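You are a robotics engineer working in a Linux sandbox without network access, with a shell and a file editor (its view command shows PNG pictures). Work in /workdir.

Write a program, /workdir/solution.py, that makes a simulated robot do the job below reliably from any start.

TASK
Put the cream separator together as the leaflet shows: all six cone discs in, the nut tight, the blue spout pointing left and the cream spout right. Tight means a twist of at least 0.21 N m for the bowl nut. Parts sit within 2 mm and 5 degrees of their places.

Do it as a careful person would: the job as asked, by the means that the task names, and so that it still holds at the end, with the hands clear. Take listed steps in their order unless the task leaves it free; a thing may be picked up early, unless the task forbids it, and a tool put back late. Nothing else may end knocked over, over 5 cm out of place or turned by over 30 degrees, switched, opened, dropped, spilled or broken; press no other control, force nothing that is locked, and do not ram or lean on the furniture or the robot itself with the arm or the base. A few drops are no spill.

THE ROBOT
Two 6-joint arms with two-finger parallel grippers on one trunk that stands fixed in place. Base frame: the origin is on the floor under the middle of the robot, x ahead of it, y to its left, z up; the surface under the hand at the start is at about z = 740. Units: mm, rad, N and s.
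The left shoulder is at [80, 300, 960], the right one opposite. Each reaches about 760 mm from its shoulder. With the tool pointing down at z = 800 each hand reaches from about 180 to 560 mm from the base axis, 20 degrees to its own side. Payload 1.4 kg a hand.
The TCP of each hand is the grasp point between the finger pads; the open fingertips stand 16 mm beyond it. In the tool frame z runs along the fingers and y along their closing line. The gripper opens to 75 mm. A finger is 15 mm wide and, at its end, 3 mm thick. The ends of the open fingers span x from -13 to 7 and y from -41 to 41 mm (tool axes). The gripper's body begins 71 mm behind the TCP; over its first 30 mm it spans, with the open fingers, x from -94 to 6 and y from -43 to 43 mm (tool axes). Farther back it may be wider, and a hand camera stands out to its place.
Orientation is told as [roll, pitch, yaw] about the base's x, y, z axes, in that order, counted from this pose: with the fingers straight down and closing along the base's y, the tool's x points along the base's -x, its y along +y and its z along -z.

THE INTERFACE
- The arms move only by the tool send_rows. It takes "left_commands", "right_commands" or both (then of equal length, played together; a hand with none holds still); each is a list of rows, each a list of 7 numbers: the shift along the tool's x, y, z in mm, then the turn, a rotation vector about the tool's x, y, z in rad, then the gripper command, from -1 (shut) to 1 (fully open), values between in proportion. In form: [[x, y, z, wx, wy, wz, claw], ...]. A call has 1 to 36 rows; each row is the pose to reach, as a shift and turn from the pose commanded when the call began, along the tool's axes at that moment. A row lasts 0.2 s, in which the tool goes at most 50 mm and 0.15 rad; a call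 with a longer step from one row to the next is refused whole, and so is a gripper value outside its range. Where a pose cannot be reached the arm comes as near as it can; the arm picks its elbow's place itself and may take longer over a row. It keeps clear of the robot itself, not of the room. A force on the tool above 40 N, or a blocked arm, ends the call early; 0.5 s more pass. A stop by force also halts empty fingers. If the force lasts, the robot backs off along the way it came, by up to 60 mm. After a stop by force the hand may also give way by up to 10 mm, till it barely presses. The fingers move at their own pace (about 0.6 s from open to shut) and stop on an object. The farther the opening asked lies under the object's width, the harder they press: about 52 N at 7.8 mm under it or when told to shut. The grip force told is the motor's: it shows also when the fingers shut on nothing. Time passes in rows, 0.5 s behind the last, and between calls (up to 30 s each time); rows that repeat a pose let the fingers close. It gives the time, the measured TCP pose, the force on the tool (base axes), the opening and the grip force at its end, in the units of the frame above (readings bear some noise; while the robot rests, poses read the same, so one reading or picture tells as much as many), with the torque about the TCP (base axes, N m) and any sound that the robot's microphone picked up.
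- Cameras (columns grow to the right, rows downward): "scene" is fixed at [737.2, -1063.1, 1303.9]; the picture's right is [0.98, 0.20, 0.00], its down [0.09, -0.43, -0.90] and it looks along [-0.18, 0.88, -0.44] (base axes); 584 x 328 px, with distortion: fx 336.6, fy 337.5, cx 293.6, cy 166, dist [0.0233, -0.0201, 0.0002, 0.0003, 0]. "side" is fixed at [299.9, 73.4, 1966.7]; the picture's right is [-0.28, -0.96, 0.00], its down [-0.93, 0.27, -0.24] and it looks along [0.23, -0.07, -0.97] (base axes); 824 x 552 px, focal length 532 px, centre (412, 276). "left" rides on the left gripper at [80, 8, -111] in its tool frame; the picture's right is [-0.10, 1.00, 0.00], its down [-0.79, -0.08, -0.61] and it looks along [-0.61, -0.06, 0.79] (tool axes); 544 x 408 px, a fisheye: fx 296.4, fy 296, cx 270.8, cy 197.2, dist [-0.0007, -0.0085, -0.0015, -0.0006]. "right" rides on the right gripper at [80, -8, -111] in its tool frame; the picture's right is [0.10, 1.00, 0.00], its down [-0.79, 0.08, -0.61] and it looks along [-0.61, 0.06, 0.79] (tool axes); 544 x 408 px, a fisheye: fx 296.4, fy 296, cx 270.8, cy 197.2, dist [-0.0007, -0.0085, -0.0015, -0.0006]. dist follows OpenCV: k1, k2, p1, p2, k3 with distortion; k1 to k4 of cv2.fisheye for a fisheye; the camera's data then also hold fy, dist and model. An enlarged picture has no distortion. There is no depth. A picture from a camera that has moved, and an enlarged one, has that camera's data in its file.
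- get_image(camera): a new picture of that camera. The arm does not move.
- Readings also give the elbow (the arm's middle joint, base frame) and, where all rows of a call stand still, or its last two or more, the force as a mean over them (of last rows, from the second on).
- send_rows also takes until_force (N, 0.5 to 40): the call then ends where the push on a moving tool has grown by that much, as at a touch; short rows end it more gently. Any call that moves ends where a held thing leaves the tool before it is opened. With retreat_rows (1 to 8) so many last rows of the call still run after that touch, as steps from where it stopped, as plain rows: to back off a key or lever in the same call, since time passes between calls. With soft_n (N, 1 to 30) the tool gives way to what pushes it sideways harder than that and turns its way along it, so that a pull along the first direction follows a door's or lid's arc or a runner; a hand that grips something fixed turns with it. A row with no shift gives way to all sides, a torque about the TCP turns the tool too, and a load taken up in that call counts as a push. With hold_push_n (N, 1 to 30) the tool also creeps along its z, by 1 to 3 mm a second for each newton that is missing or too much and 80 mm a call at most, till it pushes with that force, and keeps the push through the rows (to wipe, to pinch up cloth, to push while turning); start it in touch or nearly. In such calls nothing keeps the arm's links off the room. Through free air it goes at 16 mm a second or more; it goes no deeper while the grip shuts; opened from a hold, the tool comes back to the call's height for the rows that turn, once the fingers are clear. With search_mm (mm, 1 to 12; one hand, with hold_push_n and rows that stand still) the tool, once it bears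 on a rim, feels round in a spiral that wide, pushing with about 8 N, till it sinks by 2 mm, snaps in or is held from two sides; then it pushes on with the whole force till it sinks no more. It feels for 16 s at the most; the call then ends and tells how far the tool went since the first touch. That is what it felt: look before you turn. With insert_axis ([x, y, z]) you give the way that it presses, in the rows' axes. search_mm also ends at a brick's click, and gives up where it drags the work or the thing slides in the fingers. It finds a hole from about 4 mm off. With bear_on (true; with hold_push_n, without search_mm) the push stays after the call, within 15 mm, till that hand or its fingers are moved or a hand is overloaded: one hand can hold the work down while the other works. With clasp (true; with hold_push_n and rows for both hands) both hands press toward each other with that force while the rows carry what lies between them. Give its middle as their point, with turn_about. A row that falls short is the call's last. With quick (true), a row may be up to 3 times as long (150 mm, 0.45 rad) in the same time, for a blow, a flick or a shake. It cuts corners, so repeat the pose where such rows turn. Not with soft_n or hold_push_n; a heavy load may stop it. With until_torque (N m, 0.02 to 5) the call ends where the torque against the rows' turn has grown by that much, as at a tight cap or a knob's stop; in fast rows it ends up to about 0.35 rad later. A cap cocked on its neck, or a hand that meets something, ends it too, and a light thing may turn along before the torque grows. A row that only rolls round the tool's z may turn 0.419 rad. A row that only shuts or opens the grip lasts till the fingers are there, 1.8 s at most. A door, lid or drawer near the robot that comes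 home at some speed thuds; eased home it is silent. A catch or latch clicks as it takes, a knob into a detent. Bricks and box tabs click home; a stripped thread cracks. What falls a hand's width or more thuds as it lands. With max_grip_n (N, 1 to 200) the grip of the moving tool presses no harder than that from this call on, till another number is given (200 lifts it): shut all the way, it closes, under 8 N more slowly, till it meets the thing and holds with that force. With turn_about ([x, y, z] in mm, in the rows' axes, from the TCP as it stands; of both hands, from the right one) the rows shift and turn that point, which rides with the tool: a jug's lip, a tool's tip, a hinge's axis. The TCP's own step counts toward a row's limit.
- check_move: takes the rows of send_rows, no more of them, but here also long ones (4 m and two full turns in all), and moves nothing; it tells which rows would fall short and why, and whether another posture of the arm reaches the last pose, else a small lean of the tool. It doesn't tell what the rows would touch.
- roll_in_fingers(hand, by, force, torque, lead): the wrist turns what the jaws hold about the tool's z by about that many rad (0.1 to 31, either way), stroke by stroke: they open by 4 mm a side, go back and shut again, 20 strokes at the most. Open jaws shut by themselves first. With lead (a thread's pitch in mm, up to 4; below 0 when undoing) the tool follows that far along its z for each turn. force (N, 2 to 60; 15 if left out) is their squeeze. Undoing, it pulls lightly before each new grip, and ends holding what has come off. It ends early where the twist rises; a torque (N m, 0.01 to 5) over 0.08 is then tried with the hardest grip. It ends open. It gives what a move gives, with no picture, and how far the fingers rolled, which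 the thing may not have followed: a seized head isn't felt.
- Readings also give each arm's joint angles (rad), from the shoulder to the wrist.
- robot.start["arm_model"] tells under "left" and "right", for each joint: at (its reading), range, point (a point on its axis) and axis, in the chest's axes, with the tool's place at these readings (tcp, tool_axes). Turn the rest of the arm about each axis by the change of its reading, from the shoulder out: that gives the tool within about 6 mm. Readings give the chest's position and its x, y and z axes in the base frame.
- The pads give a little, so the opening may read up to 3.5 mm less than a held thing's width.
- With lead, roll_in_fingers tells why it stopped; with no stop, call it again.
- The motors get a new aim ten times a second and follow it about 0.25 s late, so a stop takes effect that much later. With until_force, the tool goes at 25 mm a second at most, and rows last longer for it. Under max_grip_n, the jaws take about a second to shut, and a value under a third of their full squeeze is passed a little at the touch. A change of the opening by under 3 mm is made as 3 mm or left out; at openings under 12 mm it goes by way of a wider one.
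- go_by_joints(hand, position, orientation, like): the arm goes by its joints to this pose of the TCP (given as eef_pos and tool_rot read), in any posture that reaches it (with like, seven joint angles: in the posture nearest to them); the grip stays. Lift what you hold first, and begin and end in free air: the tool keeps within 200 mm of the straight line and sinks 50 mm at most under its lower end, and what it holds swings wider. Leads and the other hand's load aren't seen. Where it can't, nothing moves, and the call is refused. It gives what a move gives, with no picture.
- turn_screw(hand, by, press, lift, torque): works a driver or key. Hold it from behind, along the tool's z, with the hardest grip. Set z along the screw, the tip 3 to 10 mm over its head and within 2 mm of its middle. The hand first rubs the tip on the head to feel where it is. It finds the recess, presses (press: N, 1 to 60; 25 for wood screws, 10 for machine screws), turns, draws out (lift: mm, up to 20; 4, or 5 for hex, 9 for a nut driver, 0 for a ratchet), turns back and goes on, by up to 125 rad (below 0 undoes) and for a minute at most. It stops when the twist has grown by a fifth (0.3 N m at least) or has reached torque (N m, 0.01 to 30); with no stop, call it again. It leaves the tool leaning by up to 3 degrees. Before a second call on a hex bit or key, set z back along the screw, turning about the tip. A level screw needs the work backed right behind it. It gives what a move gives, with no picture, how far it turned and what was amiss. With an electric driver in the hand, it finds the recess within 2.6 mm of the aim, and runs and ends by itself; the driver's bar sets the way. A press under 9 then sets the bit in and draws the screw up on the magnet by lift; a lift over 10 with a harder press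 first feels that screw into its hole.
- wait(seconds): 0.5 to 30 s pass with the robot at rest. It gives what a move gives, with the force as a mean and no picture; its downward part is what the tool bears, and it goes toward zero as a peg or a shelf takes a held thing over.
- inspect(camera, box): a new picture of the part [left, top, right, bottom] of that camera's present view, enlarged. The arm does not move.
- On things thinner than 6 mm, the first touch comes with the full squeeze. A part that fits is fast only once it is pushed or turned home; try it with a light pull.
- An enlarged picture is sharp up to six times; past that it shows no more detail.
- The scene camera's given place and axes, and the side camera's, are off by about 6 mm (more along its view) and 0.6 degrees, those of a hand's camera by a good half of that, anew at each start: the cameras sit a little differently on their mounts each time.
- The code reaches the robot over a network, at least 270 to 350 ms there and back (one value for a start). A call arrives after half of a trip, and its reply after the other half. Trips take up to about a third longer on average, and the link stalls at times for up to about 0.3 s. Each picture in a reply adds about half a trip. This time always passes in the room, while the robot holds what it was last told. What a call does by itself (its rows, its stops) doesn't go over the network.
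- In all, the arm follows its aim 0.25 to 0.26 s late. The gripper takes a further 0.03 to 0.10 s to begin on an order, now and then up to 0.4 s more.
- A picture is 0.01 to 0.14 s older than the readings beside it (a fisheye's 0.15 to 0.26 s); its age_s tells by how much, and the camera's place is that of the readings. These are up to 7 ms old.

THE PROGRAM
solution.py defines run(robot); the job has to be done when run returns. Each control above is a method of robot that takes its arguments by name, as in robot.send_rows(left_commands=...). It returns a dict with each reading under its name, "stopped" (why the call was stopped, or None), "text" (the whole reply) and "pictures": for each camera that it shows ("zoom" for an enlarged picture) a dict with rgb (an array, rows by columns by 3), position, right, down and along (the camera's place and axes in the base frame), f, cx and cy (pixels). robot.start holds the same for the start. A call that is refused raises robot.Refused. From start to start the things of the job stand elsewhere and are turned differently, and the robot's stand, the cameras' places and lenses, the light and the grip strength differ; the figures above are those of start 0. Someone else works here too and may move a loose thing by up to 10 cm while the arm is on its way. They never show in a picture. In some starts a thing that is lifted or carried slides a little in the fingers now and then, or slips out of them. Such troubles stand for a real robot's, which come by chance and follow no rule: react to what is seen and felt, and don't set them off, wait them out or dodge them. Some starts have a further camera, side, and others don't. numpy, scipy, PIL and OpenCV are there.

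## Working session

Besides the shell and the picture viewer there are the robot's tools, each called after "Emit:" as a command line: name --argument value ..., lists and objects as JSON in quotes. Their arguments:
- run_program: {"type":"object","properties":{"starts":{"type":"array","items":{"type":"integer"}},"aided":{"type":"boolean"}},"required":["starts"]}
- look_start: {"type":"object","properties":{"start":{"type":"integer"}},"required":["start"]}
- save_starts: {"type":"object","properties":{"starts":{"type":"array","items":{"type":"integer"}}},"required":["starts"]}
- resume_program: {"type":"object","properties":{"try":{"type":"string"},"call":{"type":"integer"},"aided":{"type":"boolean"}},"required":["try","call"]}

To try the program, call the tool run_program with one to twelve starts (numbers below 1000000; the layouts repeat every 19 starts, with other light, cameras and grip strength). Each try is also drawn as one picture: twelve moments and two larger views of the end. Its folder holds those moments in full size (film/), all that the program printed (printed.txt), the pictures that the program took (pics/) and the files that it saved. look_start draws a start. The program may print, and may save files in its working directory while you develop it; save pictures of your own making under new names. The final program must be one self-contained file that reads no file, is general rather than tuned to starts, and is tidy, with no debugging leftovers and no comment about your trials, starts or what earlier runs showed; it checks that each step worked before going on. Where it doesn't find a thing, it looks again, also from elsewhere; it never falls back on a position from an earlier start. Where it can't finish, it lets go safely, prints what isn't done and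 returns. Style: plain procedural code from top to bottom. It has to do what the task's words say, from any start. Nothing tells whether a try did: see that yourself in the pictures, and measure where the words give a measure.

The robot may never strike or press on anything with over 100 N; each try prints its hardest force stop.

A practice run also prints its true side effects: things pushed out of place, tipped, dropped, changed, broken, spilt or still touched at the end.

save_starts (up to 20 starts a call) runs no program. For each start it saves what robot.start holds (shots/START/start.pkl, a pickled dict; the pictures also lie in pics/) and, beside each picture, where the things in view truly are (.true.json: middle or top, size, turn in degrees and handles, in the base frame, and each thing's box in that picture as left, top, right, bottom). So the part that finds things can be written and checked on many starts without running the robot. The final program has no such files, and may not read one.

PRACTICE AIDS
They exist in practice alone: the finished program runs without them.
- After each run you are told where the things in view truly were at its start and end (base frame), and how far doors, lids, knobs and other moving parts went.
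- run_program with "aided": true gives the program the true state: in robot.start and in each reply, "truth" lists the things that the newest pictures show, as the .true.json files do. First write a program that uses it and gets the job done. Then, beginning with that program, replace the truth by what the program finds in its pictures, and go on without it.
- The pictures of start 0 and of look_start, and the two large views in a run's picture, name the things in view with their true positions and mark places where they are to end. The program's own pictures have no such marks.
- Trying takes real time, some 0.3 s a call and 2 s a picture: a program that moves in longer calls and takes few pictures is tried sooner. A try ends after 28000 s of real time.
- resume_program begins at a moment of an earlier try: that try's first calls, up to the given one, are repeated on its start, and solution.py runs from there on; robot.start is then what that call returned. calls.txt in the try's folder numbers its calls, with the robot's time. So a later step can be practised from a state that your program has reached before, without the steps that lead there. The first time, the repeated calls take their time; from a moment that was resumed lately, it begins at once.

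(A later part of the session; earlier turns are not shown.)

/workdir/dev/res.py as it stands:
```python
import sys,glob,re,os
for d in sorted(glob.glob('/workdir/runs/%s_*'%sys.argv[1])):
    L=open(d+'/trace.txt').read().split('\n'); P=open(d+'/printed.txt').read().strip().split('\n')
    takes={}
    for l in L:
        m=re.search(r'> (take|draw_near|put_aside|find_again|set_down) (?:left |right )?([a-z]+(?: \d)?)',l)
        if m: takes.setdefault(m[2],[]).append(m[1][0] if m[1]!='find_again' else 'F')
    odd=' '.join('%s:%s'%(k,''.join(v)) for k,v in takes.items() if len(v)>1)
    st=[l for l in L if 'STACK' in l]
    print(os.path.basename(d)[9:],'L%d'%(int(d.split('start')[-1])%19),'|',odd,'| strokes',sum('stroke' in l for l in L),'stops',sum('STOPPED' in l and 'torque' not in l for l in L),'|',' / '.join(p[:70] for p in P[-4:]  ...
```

```bash
cd /workdir && cat src/10_planning.py src/12_job.py
```

```text
# ---------------------------------------------------------------- choosing grips

def grip(wall, low, top, opening, width, force, tilts, slant=0, lean=0):
    """wall: the radius at which the fingers pinch a wall (0: they take the part between them); low and top: the
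    heights of the fingers' lowest corner and of the gripped face's top; slant: how far the part may lean on its way
    over the spindle; lean: that of the wall."""
    return SimpleNamespace(wall=wall, low=low, top=top, opening=opening, width=width, force=force,
                           tilts=np.array(tilts) * DEG, slant=slant * DEG, lean=lean * DEG)


GRIP = {
    'ring': grip(33.8, -3, 4, 16, 4.3, 10, (40, 44, 47, 50), slant=16),
    'disc': grip(0, -6.5, 1, 75, 58.5, 15, (38, 42, 45, 48, 51), slant=10),
    'necked disc': grip(0, 20, 36, 45, 23.8, 20, (40, 45, 50, 55)),
    'hood': grip(0, 53, 67, 55, 32.8, 30, (45, 50, 55, 60, 64, 68, 71)),
    'nut': grip(0, 3.5, 12, 43, 27.4, 20, (40, 43, 46, 49), slant=6),
    'milk spout': grip(60, 24, 42, 16, 4.5, 200, (45, 50, 55, 58, 61)),
    'cream spout': grip(60, 24, 42, 16, 4.5, 200, (45, 50, 55, 58)),
    'chamber': grip(34.5, 42, 56, 16, 4.5, 200, (50, 55, 59, 63, 66)),
    'float': grip(0, 16, 25, 22, 11.5, 15, (42, 47, 51, 55, 58), slant=6),
    'can': grip(82.8, 66, 86, 28, 5, 200, (50, 55, 60, 65, 69, 74), lean=7),
}
FINGER_CORNER = np.array([6.7, 0, 15])
TURNS = np.arange(36) * 10 * DEG


def way_down(hover, gates, seat, arrival=204):
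    """Heights of a part's foot above the base's: where it is lined up for the last time, past each place where it may
    catch on the spindle (at the last of them it is let go), when it sits, and on arriving over the spindle."""
    return SimpleNamespace(arrival=arrival, hover=hover, gates=gates, seat=seat)


WAY_DOWN = {
    'ring': way_down(140, [124], 108),
    **{name: way_down(178, [162, 120 + 4 * n], 114 + 4 * n) for n, name in enumerate(DISCS)},
    'necked disc': way_down(178, [162, 144], 137.5),
    'hood': way_down(144, [129, 115], 112),
    'nut': way_down(194, [186], 188),
    'milk spout': way_down(109.5, [], 100),
    'cream spout': way_down(145.5, [], 136.15),
    'chamber': way_down(181.5, [], 172.2),
    'float': way_down(201, [], 198.2, 240),
    'can': way_down(231.5, [], 220.2, 244),
}
ON_SPINDLE = ['ring', 'disc', 'necked disc', 'hood', 'nut']
NUT_DOWN = WAY_DOWN['hood'].seat + HEIGHT['hood']


def on_axis(height, yaw=0.0):
    return part_pose('base') @ pose([0, 0, height], spin(2, yaw))


def seated(name):
    return on_axis(NUT_DOWN if name == 'nut' else WAY_DOWN[name].seat, POINTING.get(name, 0.0))


def upright(T):
    return pose(T[:3, 3], spin(2, yaw_of(T)))


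def grip_pose(kind, tilt, side=0, flat=False):
    """The tool's pose in the frame of a part, which may lie flat on a surface that fingers and camera can't pass."""
    way = GRIP[kind]
    low = max(way.low, 0.3, 6.5 + 93.3 * np.sin(tilt) - 121 * np.cos(tilt)) if flat else way.low
    axes = spin(0, -side * way.lean) @ tool_axes(tilt, 0)
    ahead = max(0, (way.top - low) * np.tan(tilt) - 7) / 3
    return pose([ahead, side * way.wall, low] - axes @ FINGER_CORNER, axes)


def grips_of(kind, flat):
    """All grips on a part: a row for each tilt and side, a column for each turn round it."""
    first = [grip_pose(kind, tilt, side, flat) for tilt in GRIP[kind].tilts for side in ((1, -1) if GRIP[kind].wall else (0,))]
    return pose(axes=spin(2, TURNS)) @ np.array(first)[:, None]


def slanted(kind, T, grips, angle):
    """The tool's poses for grips on a part at T, tilted further by the angle about the part's hole or its foot."""
    tools, pivot = T @ grips, carry_points(T, [0, 0, HEIGHT[kind] if kind in ON_SPINDLE else 0])
    yaw = np.arctan2(tools[..., 1, 2], tools[..., 0, 2])
    return pose(pivot, spin(2, yaw) @ spin(1, -angle) @ spin(2, -yaw)) @ shifted(tools, -pivot)


def effort(hand, kind, tools, highest, T, things, spare=0):
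    """What it costs in risk to hold a part at T with the tool in these poses, and to rise to the highest ones."""
    margin = np.minimum(reach_margin(hand, tools), reach_margin(hand, highest)) + spare
    tips, rest = hand_balls(hand, GRIP[kind].opening)
    apart = [(shape, P) for shape, P in things
             if shape == 'bar' or shape != 'board' and np.linalg.norm(P[:2, 3] - T[:2, 3]) > 15]
    for poses in (tools, raised(tools, 35), raised(tools, 70)):
        near = margin > 0
        room = np.minimum(gap(poses[near], rest, things), gap(poses[near], tips, apart, walls=False))
        margin[near] = np.minimum(margin[near], room - (1 if kind == 'float' else 4) + spare)
    return np.where(margin > 0, 6 / np.maximum(margin, 1e-3), np.inf) + 0.5 * joints_for(hand, tools)[0][..., 4] ** 2


def bench_effort(name, T, grips, things):
    """The effort of each hand's grips on a part at T; shallow grips cost more."""
    kind, tools = kind_of(name), T @ grips
    way = GRIP[kind]
    depth = (way.top - (grips @ np.r_[FINGER_CORNER, 1])[..., 2]) / (way.top - max(way.low, 0.3))
    shallow = np.where(depth > 0.45, 6 * np.maximum(0, 1 - depth), np.inf)
    return np.array([effort(hand, kind, tools, raised(tools, 30), T, things) for hand in SIDE]) + shallow


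def base_effort(hand, name, grips, things, spare=0):
    """The effort of setting a part on the base with these grips."""
    kind, down, yaw = kind_of(name), WAY_DOWN[name], POINTING.get(name, 0.0)
    T, above = on_axis([down.seat, *down.gates][-1], yaw), on_axis(down.arrival, yaw)
    costs = []
    for slant in {0.0, GRIP[kind].slant / 2, GRIP[kind].slant}:
        tools, highest = slanted(kind, T, grips, slant), slanted(kind, above, grips, slant + 4 * DEG)
        costs.append(effort(hand, kind, tools, highest, T, things, spare) + 0.1 * slant / DEG)
    return np.min(costs, 0)


def tube_effort(name, grips):
    """Rules out each hand's grips on a spout that come too near its tube."""
    if name not in POINTING:
        return np.zeros((2, *grips.shape[:2]))
    room = [gap(grips, np.vstack(hand_balls(hand, GRIP[name].opening)), [('tube', TUBE)], walls=False) for hand in SIDE]
    return np.where(np.array(room) > 8, 0, np.inf)


def free_spots(name, things):
    """Places on the bench where a part can be set down, and what it costs for each way that it may point there."""
    kind = kind_of(name)
    balls, found = part_balls(kind, np.eye(4)), []
    for spot in GRID[::4, ::4].reshape(-1, 2):
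        if cv2.pointPolygonTest(world.bench, tuple(spot), True) > 0.8 * RADIUS[kind]:
            turns = TURNS if name in POINTING else np.zeros(1)
            room = gap(pose([*spot, TABLE], spin(2, turns)), balls, things, walls=False) - 6
            if room.max() > 0:
                found.append((pose([*spot, TABLE]), np.where(room > 0, 6 / np.maximum(room, 1e-3), np.inf) + 0 * TURNS))
    return found


def plan(name):
    """The next move toward the base: a hand, its grip on the part, and the place on the bench where it is to go first
    (None for the base). Going by way of the bench turns a spout round, passes a part to the other hand, or gets it
    out of a corner before the parts that come earlier shut it in."""
    kind, T, now, then = kind_of(name), upright(part_pose(name)), obstacles(name), obstacles(name, ahead=True)
    grips = grips_of(kind, T[2, 3] < BOARD_TOP + 6 or world.parts[name].on == 'base' and kind in ('ring', 'disc'))
    own = tube_effort(name, grips)
    direct = 2 * np.array([base_effort(hand, name, grips, then) for hand in SIDE])
    direct = own + (direct if name in POINTING else direct.min(2, keepdims=True))
    costs, targets = bench_effort(name, T, grips, then) + direct, np.full(own.shape, None)
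    picking = bench_effort(name, T, grips, now) + own
    awkward = costs.min() > (1e3 if world.parts[name].on == 'base' else 6)
    spots = free_spots(name, now) if awkward and np.isfinite(picking).any() else []
    if spots:
        turns = range(len(TURNS))
        places = [spot @ pose(axes=spin(2, yaw)) for spot, _ in spots for yaw in TURNS]
        placing, taking = [np.stack([np.roll(efforts, -turn, -1) + own for turn in turns], 1).reshape(-1, *own.shape)
                           for efforts in (np.array([bench_effort(name, spot, grips, things) for spot, _ in spots])
                                           for things in (now, then))]
        holding = direct
        for _ in range(3):
            onward = 3 + (taking + holding).min((1, 2, 3)) + np.ravel([cost for _, cost in spots])
            relay = placing + onward[:, None, None, None]
            holding = np.minimum(direct, relay.min(0))
        targets = np.where(picking + relay.min(0) < costs, relay.argmin(0), None)
        costs = np.minimum(costs, picking + relay.min(0))
    best = np.unravel_index(np.argmin(costs), own.shape)
    if not np.isfinite(costs[best]):
        return None
    return SimpleNamespace(hand=list(SIDE)[best[0]], grip=grips[best[1:]], cost=costs[best],
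                           spot=None if targets[best] is None else places[targets[best]])


def far_holds(kind):
    """Holds for drawing a part nearer: the tool's pose in the part's frame, the opening, and a cost. The fingers
    pinch the part short of its middle, or, shut, hook over the near side of its rim."""
    way, found = GRIP[kind], []
    for tilt in way.tilts[-3:] if kind != 'chamber' else []:
        for side in (1, -1) if way.wall else (0,):
            T = grip_pose(kind, tilt, side, True)
            corner = carry_points(T, FINGER_CORNER)
            depth = min(11, way.top - corner[2])
            for share in (0, 0.15, 0.3, 0.45) if depth > 5 else ():
                ends = -share * (way.wall or way.width / 2) - np.array([0, depth * np.tan(tilt)])
                across = np.sqrt(np.maximum(0, way.wall ** 2 - ends ** 2))
                shift = np.array([ends[0], side * across.mean(), way.top - depth]) - corner
                found.append((shifted(T, shift), min(75, way.opening + np.ptp(across)), 10 * share))
    if kind in ('chamber', *POINTING):
        tips, rim = hand_balls('left', 0)[0], SECTION[kind][np.abs(SECTION[kind][:, 1] - way.top) < 1, 0][1]
        for tilt in np.arange(40, 76, 5) * DEG:
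            for roll in np.array([-105, -80, -55, 0, 55, 80, 105]) * DEG:
                axes = tool_axes(tilt, 0) @ spin(2, roll)
                for inset in (8, 13, 18):
                    tools = pose([[inset - rim, 0, way.top - depth] for depth in range(-8, 12)] - axes @ [1, 0, 15], axes)
                    free = np.argmax(np.r_[gap(tools, tips, [(kind, np.eye(4))], walls=False), -1] < 0)
                    found.append((tools[free - 1], 0, 10 / max(1, free - 7) + 12 / inset))
    return found


def plan_drawing(name, distance):
    """The hand, hold and opening that best draw a part by that distance toward the robot; None if there are none."""
    kind, T, things = kind_of(name), upright(part_pose(name)), obstacles(name)
    turns, best = pose(axes=spin(2, TURNS)), None
    ways = -distance * (T @ turns)[:, :3, 0]
    room = gap(shifted(np.tile(T, (len(TURNS), 1, 1)), ways), part_balls(kind, np.eye(4)), things, walls=False)
    for hold, opening, cost in far_holds(kind):
        tools = T @ turns @ hold
        for hand in SIDE:
            tips, rest = hand_balls(hand, opening)
            margin = np.minimum(reach_margin(hand, tools), reach_margin(hand, raised(tools, 25)))
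            for poses in (tools, raised(tools, 30), shifted(tools, ways)):
                near = margin > 0
                clear = np.minimum(gap(poses[near], rest, things + solids(kind, T)), gap(poses[near], tips, things))
                margin[near] = np.minimum(margin[near], clear - 4)
            costs = np.where(margin > 0, cost + 6 / np.maximum(margin, 1e-3) + np.maximum(0, 5 - room), np.inf)
            if costs.min() < (best.cost if best else np.inf):
                best = SimpleNamespace(hand=hand, grip=turns[costs.argmin()] @ hold, opening=opening,
                                       way=ways[costs.argmin()], cost=costs.min())
    return best


def cup_tool(grips, yaw, way, height=0):
    """The tool's poses that have the milk spout over the hood, its far edge just behind the neck as seen along the way."""
    place = part_pose('hood')[:3, 3] + 25 * way + [0, 0, 45 + height]
    return slanted('milk spout', pose(place, spin(2, yaw)), grips, 12 * DEG)


def plan_cupping():
    """The hand, grip and turn with which the milk spout best goes over the hood to draw it nearer; None if none do."""
    cup, best = 'milk spout', None
    grips, balls, things = grips_of(cup, True), part_balls(cup, np.eye(4)), obstacles(cup)
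    picking = bench_effort(cup, upright(part_pose(cup)), grips, things) + tube_effort(cup, grips)
    others = [(shape, T) for shape, T in things if shape != 'hood']
    for hand, costs in zip(SIDE, picking):
        home = (shoulder(hand) - part_pose('hood')[:3, 3]) * [1, 1, 0]
        for veer, yaw in product(np.array([-35, 0, 35]) * DEG, TURNS):
            way = spin(2, veer) @ home / np.linalg.norm(home)
            tools = cup_tool(grips, yaw, way)
            total = costs + effort(hand, cup, tools, raised(tools, 30), part_pose('hood'), things) + abs(veer)
            near = np.isfinite(total)
            for drawn_by in (0, 55):
                cups = shifted(tools[near] @ np.linalg.inv(grips[near]), drawn_by * way)
                total[near] += 3 / np.maximum(gap(cups, balls, others, walls=False) - 2, 1e-3)
            if total.min() < (best.cost if best else 50):
                grip = grips.reshape(-1, 4, 4)[total.argmin()]
                best = SimpleNamespace(hand=hand, grip=grip, yaw=yaw, way=way, cost=total.min())
    return best


# ---------------------------------------------------------------- the job

# Where a hand goes to look over the bench: x, y toward its own side, z, tilt and heading toward its own side.
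FIRST_VIEWS = [(350, 330, 1030, 12, 15), (340, 230, 1030, 18, -35), (360, 300, 1020, 36, -12)]
OTHER_VIEWS = [(430, 380, 1050, 25, 25), (440, 180, 1080, 30, -30), (300, 150, 1000, 8, -40)]

# The share of the allowed miss that passes at the first attempt; later steps may still add to it.
GOOD_ENOUGH = {'float': 0.6, 'can': 0.8}


def survey(views):
    pictures = []
    for hand in SIDE:
        park(OTHER[hand])
        for x, y, z, tilt, heading in views:
            travel(hand, pose([x, y * SIDE[hand], z], tool_axes(tilt * DEG, heading * DEG * SIDE[hand])), 75)
            pictures.append(mask_hand(take_picture(hand)))
    return pictures


def first_look():
    """Finds how the cameras sit, the base and the parts."""
    pictures = []
    for hand, arm in world.arms.items():
        pictures.append(dict(world.robot.start['pictures'][hand], hand=hand, stance=stance(), opening=arm.opening))
        observe_fingers(pictures[-1])
        anchor(hand)
    for hand in SIDE:
        for x, y, z, tilt, heading in FIRST_VIEWS:
            move(hand, pose([x, y * SIDE[hand], z], tool_axes(tilt * DEG, heading * DEG * SIDE[hand])))
            pictures.append(take_picture(hand))
        observe_fingers(pictures[-3])
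        move(hand, parking(hand))
    pictures = [mask_hand(picture) for picture in pictures]
    if not find_base(pictures):
        return False
    find_missing(pictures)
    note_fixtures()
    discs = sorted((world.parts[name] for name in DISCS if name in world.parts), key=lambda part: part.T[0, 3])
    for name, part in zip(DISCS, discs):
        world.parts[name], world.slots[name] = part, part.slot
    return True


def find_again(name):
    """Looks over the bench anew, where any part may have been moved, and at last for this part on the base."""
    for views in (FIRST_VIEWS, OTHER_VIEWS):
        pictures = survey(views)
        known = {other: part_pose(other) for other, part in world.parts.items() if part.on is None and other != 'base'}
        for other in known:
            loosen(other, spread_of(2, 0, 0, 2))
            borne_out(pictures, other)
        find_missing(pictures)
        for other in known.keys() - world.parts.keys():
            believe(other, None, known[other], spread_of(3, 0.5, 0.3, 2))
        if name in world.parts:
            return True
    park('left')
    travel('right', view_of('right', seated(name)[:3, 3]))
    check_seat('right', name, seated(name))
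    return name in world.parts


def make_ready(name):
    """Finds a part, and shifts it on the bench till a hand can take it straight to the base; gives that step."""
    for _ in range(12):
        if name not in world.parts and not find_again(name) or miss(name) < 0.45:
            return None
        if name in POINTING and world.parts[name].on is None:
            find_tube(name)
        step = plan(name)
        if step is None:
            if world.parts[name].on == 'base' or not draw_near(name):
                return None
        elif step.spot is None:
            return step
        elif take(step.hand, name, step.grip):
            set_down(step.hand, name, step.spot)
    return None


def fit(name):
    """Gets one part into its place, and sets it anew if it is near the limits of what is allowed."""
    for attempt in range(7):
        step = make_ready(name)
        if step and take(step.hand, name, step.grip) and set_on(step.hand, name):
            check_seat(step.hand, name, part_pose(name))
        if not step or miss(name) < min(1, GOOD_ENOUGH.get(name, 0.45) + 0.07 * attempt):
            break
    return np.isfinite(miss(name)) and (name != 'nut' or tighten())


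def run(robot):
    start_belief(robot)
    left_to_do = list(ORDER)
    try:
        found = first_look()
        while found and left_to_do and fit(left_to_do[0]):
            if left_to_do.pop(0) == 'nut':
                for name in ('chamber', 'float', 'can'):
                    make_ready(name)
    except robot.Refused as refusal:
        print('The robot refused a call:', refusal)
    for hand in SIDE:
        if held_by(hand):
            put_aside(hand, held_by(hand))
        if 'base' in world.parts:
            park(hand)
    amiss = [name for name in ORDER if name in left_to_do or miss(name) > 1]
    print('Not done: ' + ', '.join(amiss) if amiss else 'The separator is put together.')
```

```bash
cd /workdir && cat src/11_handling.py
```

```text
# ---------------------------------------------------------------- handling the parts

SEEN, CLEARLY_SEEN, THREAD = 0.42, 0.55, 2.0
OTHER = {'left': 'right', 'right': 'left'}


def shows(picture, name):
    """Whether a part shows near its believed place. If it fits poorly, one that is held is sought more widely, and so
    is the base, in case the camera is farther off than thought. The float isn't sought while held in the chamber."""
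    held, need = world.parts[name].on in SIDE, CLEARLY_SEEN if name == 'base' else SEEN
    if held and name == 'float' and foot_of(name) < 228 and near_axis(name):
        return True
    before = world.mean.copy(), world.cov.copy()
    fit = observe(picture, name, need)
    if (held or name == 'base') and fit < 0.66:
        after, (world.mean, world.cov), better = (world.mean, world.cov), before, max(need, fit + 0.1)
        if held:
            slacken(name, 3, 6)
        else:
            widen(picture['stance'][picture['hand']][1], np.diag(spread_of(3, 3, 0.5, 0.5)))
        if observe(picture, name, better) >= better:
            return True
        world.mean, world.cov = after
    return fit >= need


def look(hand, *names, wide=False):
    """Takes one picture, and tells for each of the parts whether it shows near its believed place."""
    picture = take_picture(hand, None if wide else zoom_box(hand, names))
    return [shows(picture, name) for name in names]


def parking(hand):
    """Out of the other hand's way, with the separator in the camera's view."""
    place = np.array([370, 400 * SIDE[hand], 1060])
    way = (part_pose('base')[:3, 3] if 'base' in world.parts else [620, 0, 0]) - place
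    return pose(place, tool_axes(60 * DEG, np.arctan2(way[1], way[0]) + 30 * DEG * SIDE[hand]))


def park(hand):
    if np.linalg.norm(difference(parking(hand), tool_pose(hand)) * [1, 1, 1, 300, 300, 300]) > 50:
        travel(hand, parking(hand), 75)


def holds(hand, name):
    width = GRIP[kind_of(name)].width
    return max(width - 4, 0.4 * width) < world.arms[hand].opening < width + 4


def foot_of(name):
    return part_pose(name)[2, 3] - part_pose('base')[2, 3]


def near_axis(name):
    return np.linalg.norm((part_pose(name) - part_pose('base'))[:2, 3]) < 30


def below(name):
    """The last part on the base that shows beneath this one."""
    earlier = [other for other in ORDER[1:ORDER.index(name)] if other not in ('nut', 'float')]
    return [other for other in earlier if other in world.parts and world.parts[other].on == 'base'][-1:]


def look_from_both(hand, name):
    """Both hands look at a part over the base; tells whether either saw it together with what it goes on."""
    lower = below(name)
    near = look(hand, name, *(['base'] if ORDER.index(name) < ORDER.index('cream spout') else []), *lower)
    far = look(OTHER[hand], 'base', *lower, name)
    return near[0] and any(near[1:]) or far[-1] and any(far[:-1])


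def let_go(hand, name):
    """Opens, and rises till the fingers are clear of the part."""
    way = GRIP[kind_of(name)]
    believe(name, None, part_pose(name), spread_of(2, 4, 2, 2))
    set_grip(hand, way.opening)
    move(hand, drawn_in(hand, raised(tool_pose(hand), way.top - way.low + 25)), step=15)


def lose(hand, name):
    print(f'The {kind_of(name)} has left the fingers.')
    del world.parts[name]
    set_grip(hand, GRIP[kind_of(name)].opening)


def reach_for(hand, name, grip, opening):
    """Brings the fingers to a grip on a part, by sight; False if the part isn't there or is beyond reach."""
    def tool(height):
        return raised(upright(part_pose(name)) @ grip, height)

    park(OTHER[hand])
    travel(hand, drawn_in(hand, tool(75)), opening)
    loosen(name, spread_of(3, 2, 0.5, 2))
    if not look(hand, name, wide=True)[0]:
        del world.parts[name]
        return False
    if reach_margin(hand, tool(0)) < -1:
        return False
    above = GRIP[kind_of(name)].top - carry_points(grip, FINGER_CORNER)[2] + 10
    move(hand, tool(above), step=25)
    look(hand, name)
    settle(hand, tool(above), 2, 2)
    flat = 0 < carry_points(grip, FINGER_CORNER)[2] < 2
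    move(hand, tool(2 * flat), step=10, free=opening > 0 and not flat)
    settle(hand, tool(2 * flat), tries=3 if opening else 0, free=not flat)
    if flat:
        follow(hand, [tool(0)] * 5, np.linspace(0, 1, 5)[:, None] * [0, 0, -2])
    return True


def look_after(hand, name, T):
    """Looks for a part that was slid to about T."""
    believe(name, None, T, spread_of(14, 0.5, 0.3, 12))
    travel(hand, view_of(hand, T[:3, 3] + [0, 0, 50]), 75)
    if not look(hand, name, wide=True)[0]:
        del world.parts[name]


def draw_near(name):
    """Slides a part that is too far for a proper grip toward the robot; False if there is no way to."""
    step = plan_drawing(name, 45)
    if step is None:
        return name == 'hood' and 'milk spout' in world.parts and cup_near()
    hand, way = step.hand, GRIP[kind_of(name)]
    if reach_for(hand, name, step.grip, step.opening):
        if step.opening:
            set_grip(hand, 0, way.force)
        start, T = tool_pose(hand), upright(part_pose(name))
        path = [start] * 5 + eased(start, shifted(start, step.way), 6)
        press = np.array([0, 0, 0.6 * WEIGHT[kind_of(name)] if step.opening else -1.5])
        follow(hand, path, np.minimum(1, np.arange(len(path)) / 4)[:, None] * press)
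        ease_off(hand)
        set_grip(hand, step.opening)
        move(hand, drawn_in(hand, raised(tool_pose(hand), 30)), step=12)
        look_after(hand, name, shifted(T, 0.8 * step.way))
    return True


def cup_near():
    """Draws the hood, where no finger reaches it, nearer with the milk spout held over its neck, and puts that back."""
    step, cup = plan_cupping(), 'milk spout'
    if step is None:
        return False
    hand, home = step.hand, upright(part_pose(cup))

    def tool(height):
        return cup_tool(inverse(local_pose(cup)), step.yaw, step.way, height)

    if take(hand, cup, step.grip) and carry(hand, cup, drawn_in(hand, tool(50))):
        move(hand, tool(38), step=12)
        loosen('hood', spread_of(3, 0, 0))
        if all(look(hand, 'hood', cup)):
            move(hand, tool(0), step=8, free=False)
            settle(hand, tool(0), 2, 2, free=False)
            move(hand, shifted(tool(0), 55 * step.way), step=6, free=False)
            move(hand, shifted(tool(45), 48 * step.way), step=8, free=False)
            believe('hood', None, shifted(upright(part_pose('hood')), 48 * step.way), spread_of(14, 0.5, 0.3))
        set_down(hand, cup, home)
        look_after(hand, 'hood', upright(part_pose('hood')))
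    return True


def take(hand, name, grip):
    """Picks a part up, and finds how it sits in the fingers."""
    way, on_base = GRIP[kind_of(name)], world.parts[name].on == 'base'
    if not reach_for(hand, name, grip, way.opening):
        return False
    set_grip(hand, 0, way.force)
    if not holds(hand, name):
        let_go(hand, name)
        return False
    rise = max(10, WAY_DOWN[name].arrival - foot_of(name)) if on_base else 40
    believe(name, hand, inverse(tool_pose(hand)) @ part_pose(name), spread_of(1, 1, 1.5, 1))
    move(hand, drawn_in(hand, raised(tool_pose(hand), rise)), step=12)
    if not holds(hand, name):
        lose(hand, name)
        return False
    slacken(name, 1.2, 3)
    look(hand, name)
    return True


def carry(hand, name, goal):
    """Takes the held part to a pose of the tool; False if it slips out on the way."""
    for _ in range(3):
        arrived = travel(hand, goal)
        if not holds(hand, name):
            lose(hand, name)
            return False
        if arrived:
            break
    return True


def set_down(hand, name, spot):
    """Sets the held part on the bench, pointing as the spot does if the hand can turn so far."""
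    kind, grip = kind_of(name), inverse(local_pose(name))
    spot = raised(spot, max(0, 1 - carry_points(grip, FINGER_CORNER)[2]))
    if name not in POINTING:
        tools = spot @ pose(axes=spin(2, TURNS)) @ grip
        spot = spot @ pose(axes=spin(2, TURNS[np.argmin(effort(hand, kind, tools, raised(tools, 30), spot, obstacles()))]))
    if carry(hand, name, drawn_in(hand, raised(spot @ grip, 35))):
        move(hand, raised(spot @ grip, -1), step=10, free=False)
        let_go(hand, name)
        T = upright(part_pose(name))
        believe(name, None, raised(T, TABLE - T[2, 3]), spread_of(4, 0.5, 0.3, 2))


def put_aside(hand, name):
    """Sets the held part down on the free place nearest to the middle of the bench."""
    spots = free_spots(name, obstacles())
    if spots:
        spot, costs = min(spots, key=lambda s: s[1].min() + np.linalg.norm(s[0][:2, 3] - [450, 0]) / 50)
        set_down(hand, name, spot @ pose(axes=spin(2, TURNS[costs.argmin()])))


def over_base(hand, name, yaw, height, aside=(0, 0)):
    """The tool's pose that has the held part on the spindle's line, slanted no more than the reach demands."""
    kind, T = kind_of(name), shifted(on_axis(height, yaw), [*aside, 0])
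    for slant in np.arange(0, GRIP[kind].slant + 7 * DEG, DEG):
        tool = slanted(kind, T, inverse(local_pose(name)), slant)
        if joints_for(hand, tool)[1] > 7:
            break
    return tool


def wiggle(hand, tool, sideways, down):
    """Presses the held part lightly down from where it is, and nudges it to all sides."""
    angles = 2.83 * (np.arange(18) // 2)
    forces = np.c_[sideways * np.cos(angles), sideways * np.sin(angles), np.full(18, -down)]
    follow(hand, [tool] * 20, np.vstack([forces, [(0, 0, -down)] * 2]))


def lower(hand, name, yaw, height):
    """Lowers the held part to a height on the spindle; False if it stays caught."""
    for sideways, down in ((0, 0), (1.5, 1.5), (2.5, 2), (3.5, 3)):
        if sideways:
            wiggle(hand, over_base(hand, name, yaw, foot_of(name)), sideways, down)
        move(hand, over_base(hand, name, yaw, height), step=9, free=False)
        if foot_of(name) < height + 6.5 or not holds(hand, name):
            return True
    return False


def opening_for(name):
    """How far off the spindle's line the middle of the rim lies that a part goes into."""
    if ORDER.index(name) <= ORDER.index('milk spout'):
        return np.zeros(2)
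    return (part_pose(below(name)[0])[:3, 3] - on_axis(WAY_DOWN[name].seat)[:3, 3])[:2]


def line_up(hand, name, yaw, height, within=0.9):
    """Brings the held part over its place by sight."""
    for attempt in range(3):
        slacken(name, 1.3 * (1 + attempt), 1.8 * (1 + attempt))
        seen = look_from_both(hand, name)
        goal = over_base(hand, name, yaw, height, opening_for(name))
        near = np.linalg.norm(difference(goal, tool_pose(hand))[:2]) < 4
        settle(hand, goal, within, 4)
        if near and seen:
            break


def thread_on(hand, name, yaws):
    """Lowers the held part over the spindle."""
    down = WAY_DOWN[name]
    for yaw in np.resize(yaws, 4):
        line_up(hand, name, yaw, down.arrival)
        move(hand, over_base(hand, name, yaw, down.hover), step=12)
        line_up(hand, name, yaw, down.hover, 0.7)
        if all(lower(hand, name, yaw, height) for height in down.gates):
            break
        move(hand, over_base(hand, name, yaw, down.arrival), step=12)
    ease_off(hand)


def poise(hand, name, yaw, aside=(0, 0)):
    """Brings the held part to just over its place in the part beneath it, or that much aside. The arm misses by
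    much the same whenever it comes the same way, so each dip is aimed off by the mean miss so far."""
    def goal():
        return over_base(hand, name, yaw, WAY_DOWN[name].hover, opening_for(name) + aside)

    def on_line(within):
        error = difference(part_pose(name), goal() @ local_pose(name))
        return np.linalg.norm(error[:2]) < within and error[2] < 3 and np.linalg.norm(error[3:]) < 1.2 * DEG

    lead, most = np.zeros(6), np.repeat([4, DEG], 3)
    for count in range(1, 13):
        dip(hand, nudged(goal(), lead))
        lead = np.clip(lead - difference(tool_pose(hand), goal()) / min(count, 3), -most, most)
        if count == 1 or on_line(0.4 + 0.03 * count):
            slacken(name, 0.5, 0.5)
            look_from_both(hand, name)
            if on_line(0.5 + 0.04 * count) or not holds(hand, name):
                return


def nest(hand, name, yaws):
    """Lowers the held part into the rim beneath it. Feet and rims are not quite round, so a part that catches is
    lifted and tried turned by a few degrees."""
    down = WAY_DOWN[name]
    for attempt, yaw in enumerate(np.resize(yaws, 8)):
        poise(hand, name, yaw, 0.6 * (attempt > 1) * np.array([np.cos(2.4 * attempt), np.sin(2.4 * attempt)]))
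        sink(hand, np.clip(foot_of(name) - down.seat + 0.5, 5, 15))
        if foot_of(name) > down.seat + 1.5:
            sink(hand, 2.5)
        if foot_of(name) > down.seat + 2.5 and attempt > 1:
            wiggle(hand, over_base(hand, name, yaw, foot_of(name), opening_for(name)), 0.5, 0.8)
        slacken(name, 0.5, 0.7)
        if name != 'milk spout':
            loosen(below(name)[0], spread_of(0.4, 0, 0))
        look_from_both(hand, name)
        if foot_of(name) < down.seat + 2.5 or not holds(hand, name):
            return
        sink(hand, -8)


def gauge(hands, names):
    """How far off the first part's axis these hands see the last one sit; None if they don't both show."""
    found = []
    loosen(names[-1], spread_of(1, 0, 0))
    for hand in hands:
        picture = take_picture(hand, zoom_box(hand, names))
        if shows(picture, names[0]) and observe(picture, names[-1], CLEARLY_SEEN) >= CLEARLY_SEEN:
            found.append(offset_in(picture, names))
    return np.mean(found, 0) if found else None


def centre(hand):
    """The plays of the stacked parts add up, so the held can, once it sits, draws them onto the spindle's line."""
    start, weight, push, last = tool_pose(hand), np.array([0, 0, -WEIGHT['can']]), 0, np.zeros(3)
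    follow(hand, [start] * 3, np.linspace(0.3, 1, 3)[:, None] * weight)
    for _ in range(20):
        offset = gauge([OTHER[hand]], ['base', *STACK])
        shift = np.zeros(3) if offset is None else -np.r_[offset + 0.4 * world.aside['float'], 0]
        if np.linalg.norm(shift) < 0.65:
            break
        push, last = (push + 0.3 if shift @ last > 0 else 0), shift
        goal = shifted(start, (tool_pose(hand) - start)[:3, 3] * [1, 1, 0] + shift)
        follow(hand, [goal], [weight + push * shift / np.linalg.norm(shift)])
    follow(hand, [tool_pose(hand)], [weight])


def set_on(hand, name):
    """Brings the held part over the spindle, lowers it and lets go; False if it doesn't get there."""
    turns = np.zeros(1) if name in POINTING else np.arange(96) * 3.75 * DEG
    costs = base_effort(hand, name, pose(axes=spin(2, turns)) @ inverse(local_pose(name)), obstacles(), spare=3)
    if not np.isfinite(costs).any():
        put_aside(hand, name)
        return False
    choices = [np.flatnonzero((np.arange(len(turns)) - costs.argmin()) % 6 == k) for k in (0, 2, 4, 1, 5, 3)]
    yaws = [POINTING.get(name, 0) + turns[c[costs[c].argmin()]] for c in choices if np.isfinite(costs[c]).any()]
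    if not carry(hand, name, over_base(hand, name, yaws[0], WAY_DOWN[name].arrival)):
        return False
    if kind_of(name) in ON_SPINDLE:
        thread_on(hand, name, yaws)
    else:
        line_up(hand, name, yaws[0], WAY_DOWN[name].arrival, 1.2)
        poise(hand, name, yaws[0]) if name == 'float' else nest(hand, name, yaws)
    if name == 'can' and holds(hand, name) and foot_of(name) < WAY_DOWN[name].seat + 2.5:
        centre(hand)
    let_go(hand, name)
    return True


def ring_shows(hand):
    """Whether the ring's black shows round the foot of the spindle."""
    picture = take_picture(hand, zoom_box(hand, ['base']))
    observe(picture, 'base', SEEN)
    x, y = pixels_of(picture, carry_points(inverse(eye_pose(picture)) @ seated('ring'), circle(34.5, 3.5, 48))).T
    darkest = cv2.erode(cv2.blur(picture['rgb'], (3, 3)).max(2), np.ones((5, 5), np.uint8))
    return np.mean(picture['free'][y, x] & (darkest[y, x] < 0.55 * np.median(picture['rgb']))) > 0.35


def find_tube(name):
    """Looks down on a spout whose tube hasn't shown yet."""
    place = part_pose(name)[:3, 3] + [0, 0, 70]
    for hand in sorted(SIDE, key=lambda hand: np.linalg.norm(shoulder(hand) - place)):
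        if name not in world.tube_seen:
            park(OTHER[hand])
            travel(hand, view_of(hand, place), 75)
            look(hand, name, wide=True)


def measure(hand, name):
    """Measures what isn't settled by a part's sitting: a spout's turn, the float's place in the chamber, and, with
    the can on, how far the stack's top stands off the spindle's line."""
    if name in POINTING:
        find_tube(name)
    elif name == 'float':
        offset = gauge([hand], ['chamber', name])
        if offset is None:
            del world.parts[name]
        else:
            world.aside[name] = offset
    elif name == 'can':
        offset = gauge(SIDE, ['base', *STACK])
        if offset is not None:
            world.aside[name] = max(1.4 * offset, offset + world.aside['float'], key=np.linalg.norm)


def check_seat(hand, name, T):
    """Looks where a part that was let go at T has come to rest on the base; it is forgotten if it isn't there."""
    seat, T = WAY_DOWN[name].seat, inverse(part_pose('base')) @ T
    fall, play = max(0, T[2, 3] - seat), 0.7 if kind_of(name) in ON_SPINDLE else 2
    unsure = 0.2 if name == 'float' else 1.5
    world.tube_seen.discard(name)
    for other in below(name) if play > 1 else []:
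        loosen(other, spread_of(0.7, 0, 0, 0.5))
    believe(name, 'base', pose([0, 0, seat], spin(2, yaw_of(T))), spread_of(play, unsure, unsure, 3))
    if name in ('ring', 'float'):
        travel(hand, view_of(hand, on_axis(seat + 20)[:3, 3]), 75)
    elif play > 1:
        park(hand)
    if name == 'ring':
        if not ring_shows(hand):
            del world.parts[name]
        return
    if not look_from_both(hand, name):
        believe(name, 'base', pose([0, 0, seat + fall / 2 + 5], spin(2, yaw_of(T))), spread_of(3, fall / 2 + 8, 5, 5))
        if not look_from_both(hand, name) or name in DISCS and foot_of(name) < seat - 2.5:
            del world.parts[name]
            return
    if name != 'nut' and np.isfinite(miss(name)):
        pin(name, seat)
        measure(hand, name)


def miss(name):
    """How far a part is off its place, in shares of what is allowed; infinite if it doesn't sit on the base."""
    if name not in world.parts or world.parts[name].on != 'base':
        return np.inf
    T, seat = local_pose(name), WAY_DOWN[name].seat
    if T[2, 3] - seat > (5 if name == 'float' else 2.4) or lean_of(T) > (6 if name in DISCS else 3.5) * DEG:
        return np.inf
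    return max(np.linalg.norm(world.aside[name]) / 2, abs(wrap(yaw_of(T) - POINTING.get(name, yaw_of(T)))) / (5 * DEG))


def view_of(hand, point):
    """A pose from which the hand's camera looks down on a point, past the fingers."""
    way = point - shoulder(hand)
    heading = np.arctan2(way[1], way[0])
    axes = tool_axes(38 * DEG, heading)
    return drawn_in(hand, pose(point + spin(2, heading) @ [-220, 0, 140] - axes @ CAMERA_ON_HAND, axes))


def nut_tool(foot, heading):
    return on_axis(foot + 1.5, heading) @ grip_pose('nut', 75 * DEG)


def widest_swing(hand):
    """The headings, clockwise, through which a hand can best carry the nut round."""
    headings = np.arange(140, -141, -5) * DEG
    tools = nut_tool(NUT_DOWN, headings)
    costs = effort(hand, 'nut', tools, raised(tools, 20), on_axis(NUT_DOWN), obstacles('nut'))
    costs[np.abs(joints_for(hand, tools)[0][:, 4]) > 56 * DEG] = np.inf
    for count in range(26, 7, -1):
        sums = np.convolve(np.minimum(costs, 1e3), np.ones(count), 'valid')
        first = np.argmin(sums)
        if costs[first:first + count].max() < 3:
            return headings[first:first + count]
    return headings[:0]


def tighten():
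    """Screws the nut down stroke by stroke, till it stands on the hood and twice in a row stops the hand's turn."""
    swings = {hand: widest_swing(hand) for hand in SIDE}
    hand = max(SIDE, key=lambda hand: len(swings[hand]))
    arm, swing = world.arms[hand], swings[hand]
    if not len(swing):
        return False
    park(OTHER[hand])
    foot, stops, gripped = foot_of('nut'), 0, False
    for stroke in range(50):
        if gripped:
            heading = np.arctan2(*tool_pose(hand)[1::-1, 2])
            headings = np.linspace(heading, swing[0], 3 + int(abs(swing[0] - heading) / 0.13))
            follow(hand, nut_tool(foot, np.r_[headings[1:], swing[0]]), free=True)
        else:
            reset_lead(arm)
            travel(hand, drawn_in(hand, nut_tool(foot + 25, swing[len(swing) // 2])), 50)
            look_from_both(hand, 'nut')
            foot = foot_of('nut')
            move(hand, nut_tool(foot + 16, swing[0]))
            look_from_both(hand, 'nut')
            move(hand, nut_tool(foot, swing[0]), step=10)
        settle(hand, nut_tool(foot, swing[0]))
        set_grip(hand, 0, 30)
        gripped, push = holds(hand, 'nut'), np.tile([0, 0, -1.5 if stroke < 3 else -0.3], (len(swing), 1))
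        free = gripped and follow(hand, nut_tool(foot, swing[1:]), push, until_torque=0.3)
        turned = swing[0] - np.arctan2(*tool_pose(hand)[1::-1, 2])
        gripped = holds(hand, 'nut') and abs(tool_pose(hand)[2, 3] - nut_tool(foot, 0)[2, 3]) < 5
        ease_off(hand)
        set_grip(hand, 50)
        foot = max(NUT_DOWN, foot - THREAD * turned / (2 * np.pi))
        believe('nut', 'base', pose([0, 0, foot]), spread_of(0.3, 1.5, 0.5))
        if not gripped:
            move(hand, raised(tool_pose(hand), 25), step=12, free=False)
        elif not free or stroke % 4 == 3:
            look_from_both(hand, 'nut')
            foot = foot_of('nut')
        stops = stops + 1 if gripped and not free and foot < NUT_DOWN + 1.5 else 0
        if stops == 2:
            break
    move(hand, raised(tool_pose(hand), 25), step=12)
    return stops == 2
```

```bash
cd /workdir && python dev/res.py 049 2>&1 | tail -40; awk 'length>120{print FILENAME":"FNR": "length}' src/*.py; python -m pyflakes --version 2>&1 | head -1; ls dev; ls runs | tail -12
```

```text
137 L4 | milk:tst can:dt | strokes 21 stops 0 | The separator is put together. / calls 677 clock 1711.3 wall 09:00 09:21 |  [-0.2 -0.4] [1.3 0. ] [-0.5 0.2] [ 2. -0.1] [-0.5 0.8]
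138 L5 | chamber:dt cream:tt | strokes 20 stops 0 | The separator is put together. / calls 752 clock 1974.5 wall 09:00 09:25 |  [-0.5 -1. ] [ 0.1 -1.4] [-0.9 -0. ] [ 0.7 -0.4] [-0.8 0.1]
140 L7 | milk:tst cream:tt | strokes 21 stops 0 | The separator is put together. / calls 721 clock 1860.9 wall 08:59 09:22 |  [-0.9 -0.4] [-0.6 1.4] [-0.2 0.9] [0.1 1.1] [-0.4 0.9]
141 L8 | hood:tFt | strokes 20 stops 0 | The separator is put together. / calls 710 clock 1794.2 wall 08:59 09:23 |  [0.6 0.1] [0.2 0.8] [-0.7 -1.1] [2.3 1.9] [-1.2 -1.2]
142 L9 | hood:tFt chamber:tst | strokes 20 stops 1 | The hood has left the fingers. / The separator is put together. / calls 699 clock 1734.1 wall 08:59 09:22 |  [-0.5 -0.7] [1.3 0.7] [-0.7 -0.2] [3.7 2.7] [-0.8 -0.1]
143 L10 | chamber:dt float:tst milk:tt cream:tst | strokes 21 stops 0 | The separator is put together. / calls 855 clock 2230.9 wall 09:00 09:29 |  [1.8 0.4] [-0.3 -1.7] [-0.7 0.2] [-1.6 -1.4] [-0.7 0.3]
144 L11 | hood:ddt milk:tst nut:ttFt float:tt | strokes 21 stops 0 | The separator is put together. / calls 780 clock 2005.4 wall 08:59 09:25 |  [0.1 1.2] [1.2 1.4] [-0.5 0.3] [2.6 2.3] [-1.2 0.2]
145 L12 | necked:tFt chamber:dtst milk:tst | strokes 21 stops 1 | The necked disc has left the fingers. / The separator is put together. / calls 711 clock 1842.0 wall 09:00 09:22 |  [ 0.5 -0.4] [1.3 0.1] [-0.2 -0.2] [3.4 2.1] [-0.9 -0.3]
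src/02_shapes.py:5: 123
src/05_belief.py:101: 121
src/06_seeing.py:208: 124
src/06_seeing.py:220: 128
src/08_moving.py:41: 125
src/09_room.py:41: 121
src/10_planning.py:72: 127
src/10_planning.py:190: 122
src/10_planning.py:219: 123
src/11_handling.py:201: 123
python3.13: No module named pyflakes
armfit.py
armreg.py
armreg2.py
base.py
bias.py
calib.py
can1.py
can2.py
can3.py
canfit.py
col.py
core.py
dbg.py
dep.py
det1.py
det2.py
det3.py
det4.py
det5.py
det6.py
det7.py
e1.py
e2.py
e3.py
fing.py
fl1.py
fl2.py
fl3.py
floatfit.py
fr.py
full.py
h11.py
kin.py
lag.py
lag2.py
lay.py
match.py
meas1.py
meas2.py
meas3.py
mk.sh
mv.py
mv2.py
mv3.py
mv4.py
off1.py
off2.py
off3.py
over.txt
plan1.py
plan2.py
plot.py
res.py
s1.py
s2.py
sagfit.py
shape.py
short.py
show.py
st1.py
st2.py
st3.py
st4.py
st5.py
sub.py
t1.py
t2.py
t3.py
top.py
tub1.py
tub2.py
tub3.py
tub4.py
tub5.py
tub6.py
tube.py
up.py
wall.py
watch.py
x0.py
x1.py
x2.py
x3.py
x4.py
x5.py
x6.py
x7.py
x8.py
x9.py
y1.py
y2.py
y3.py
y4.py
y5.py
y6.py
y7.py
048_start124
048_start126
048_start130
048_start131
049_start137
049_start138
049_start140
049_start141
049_start142
049_start143
049_start144
049_start145
```

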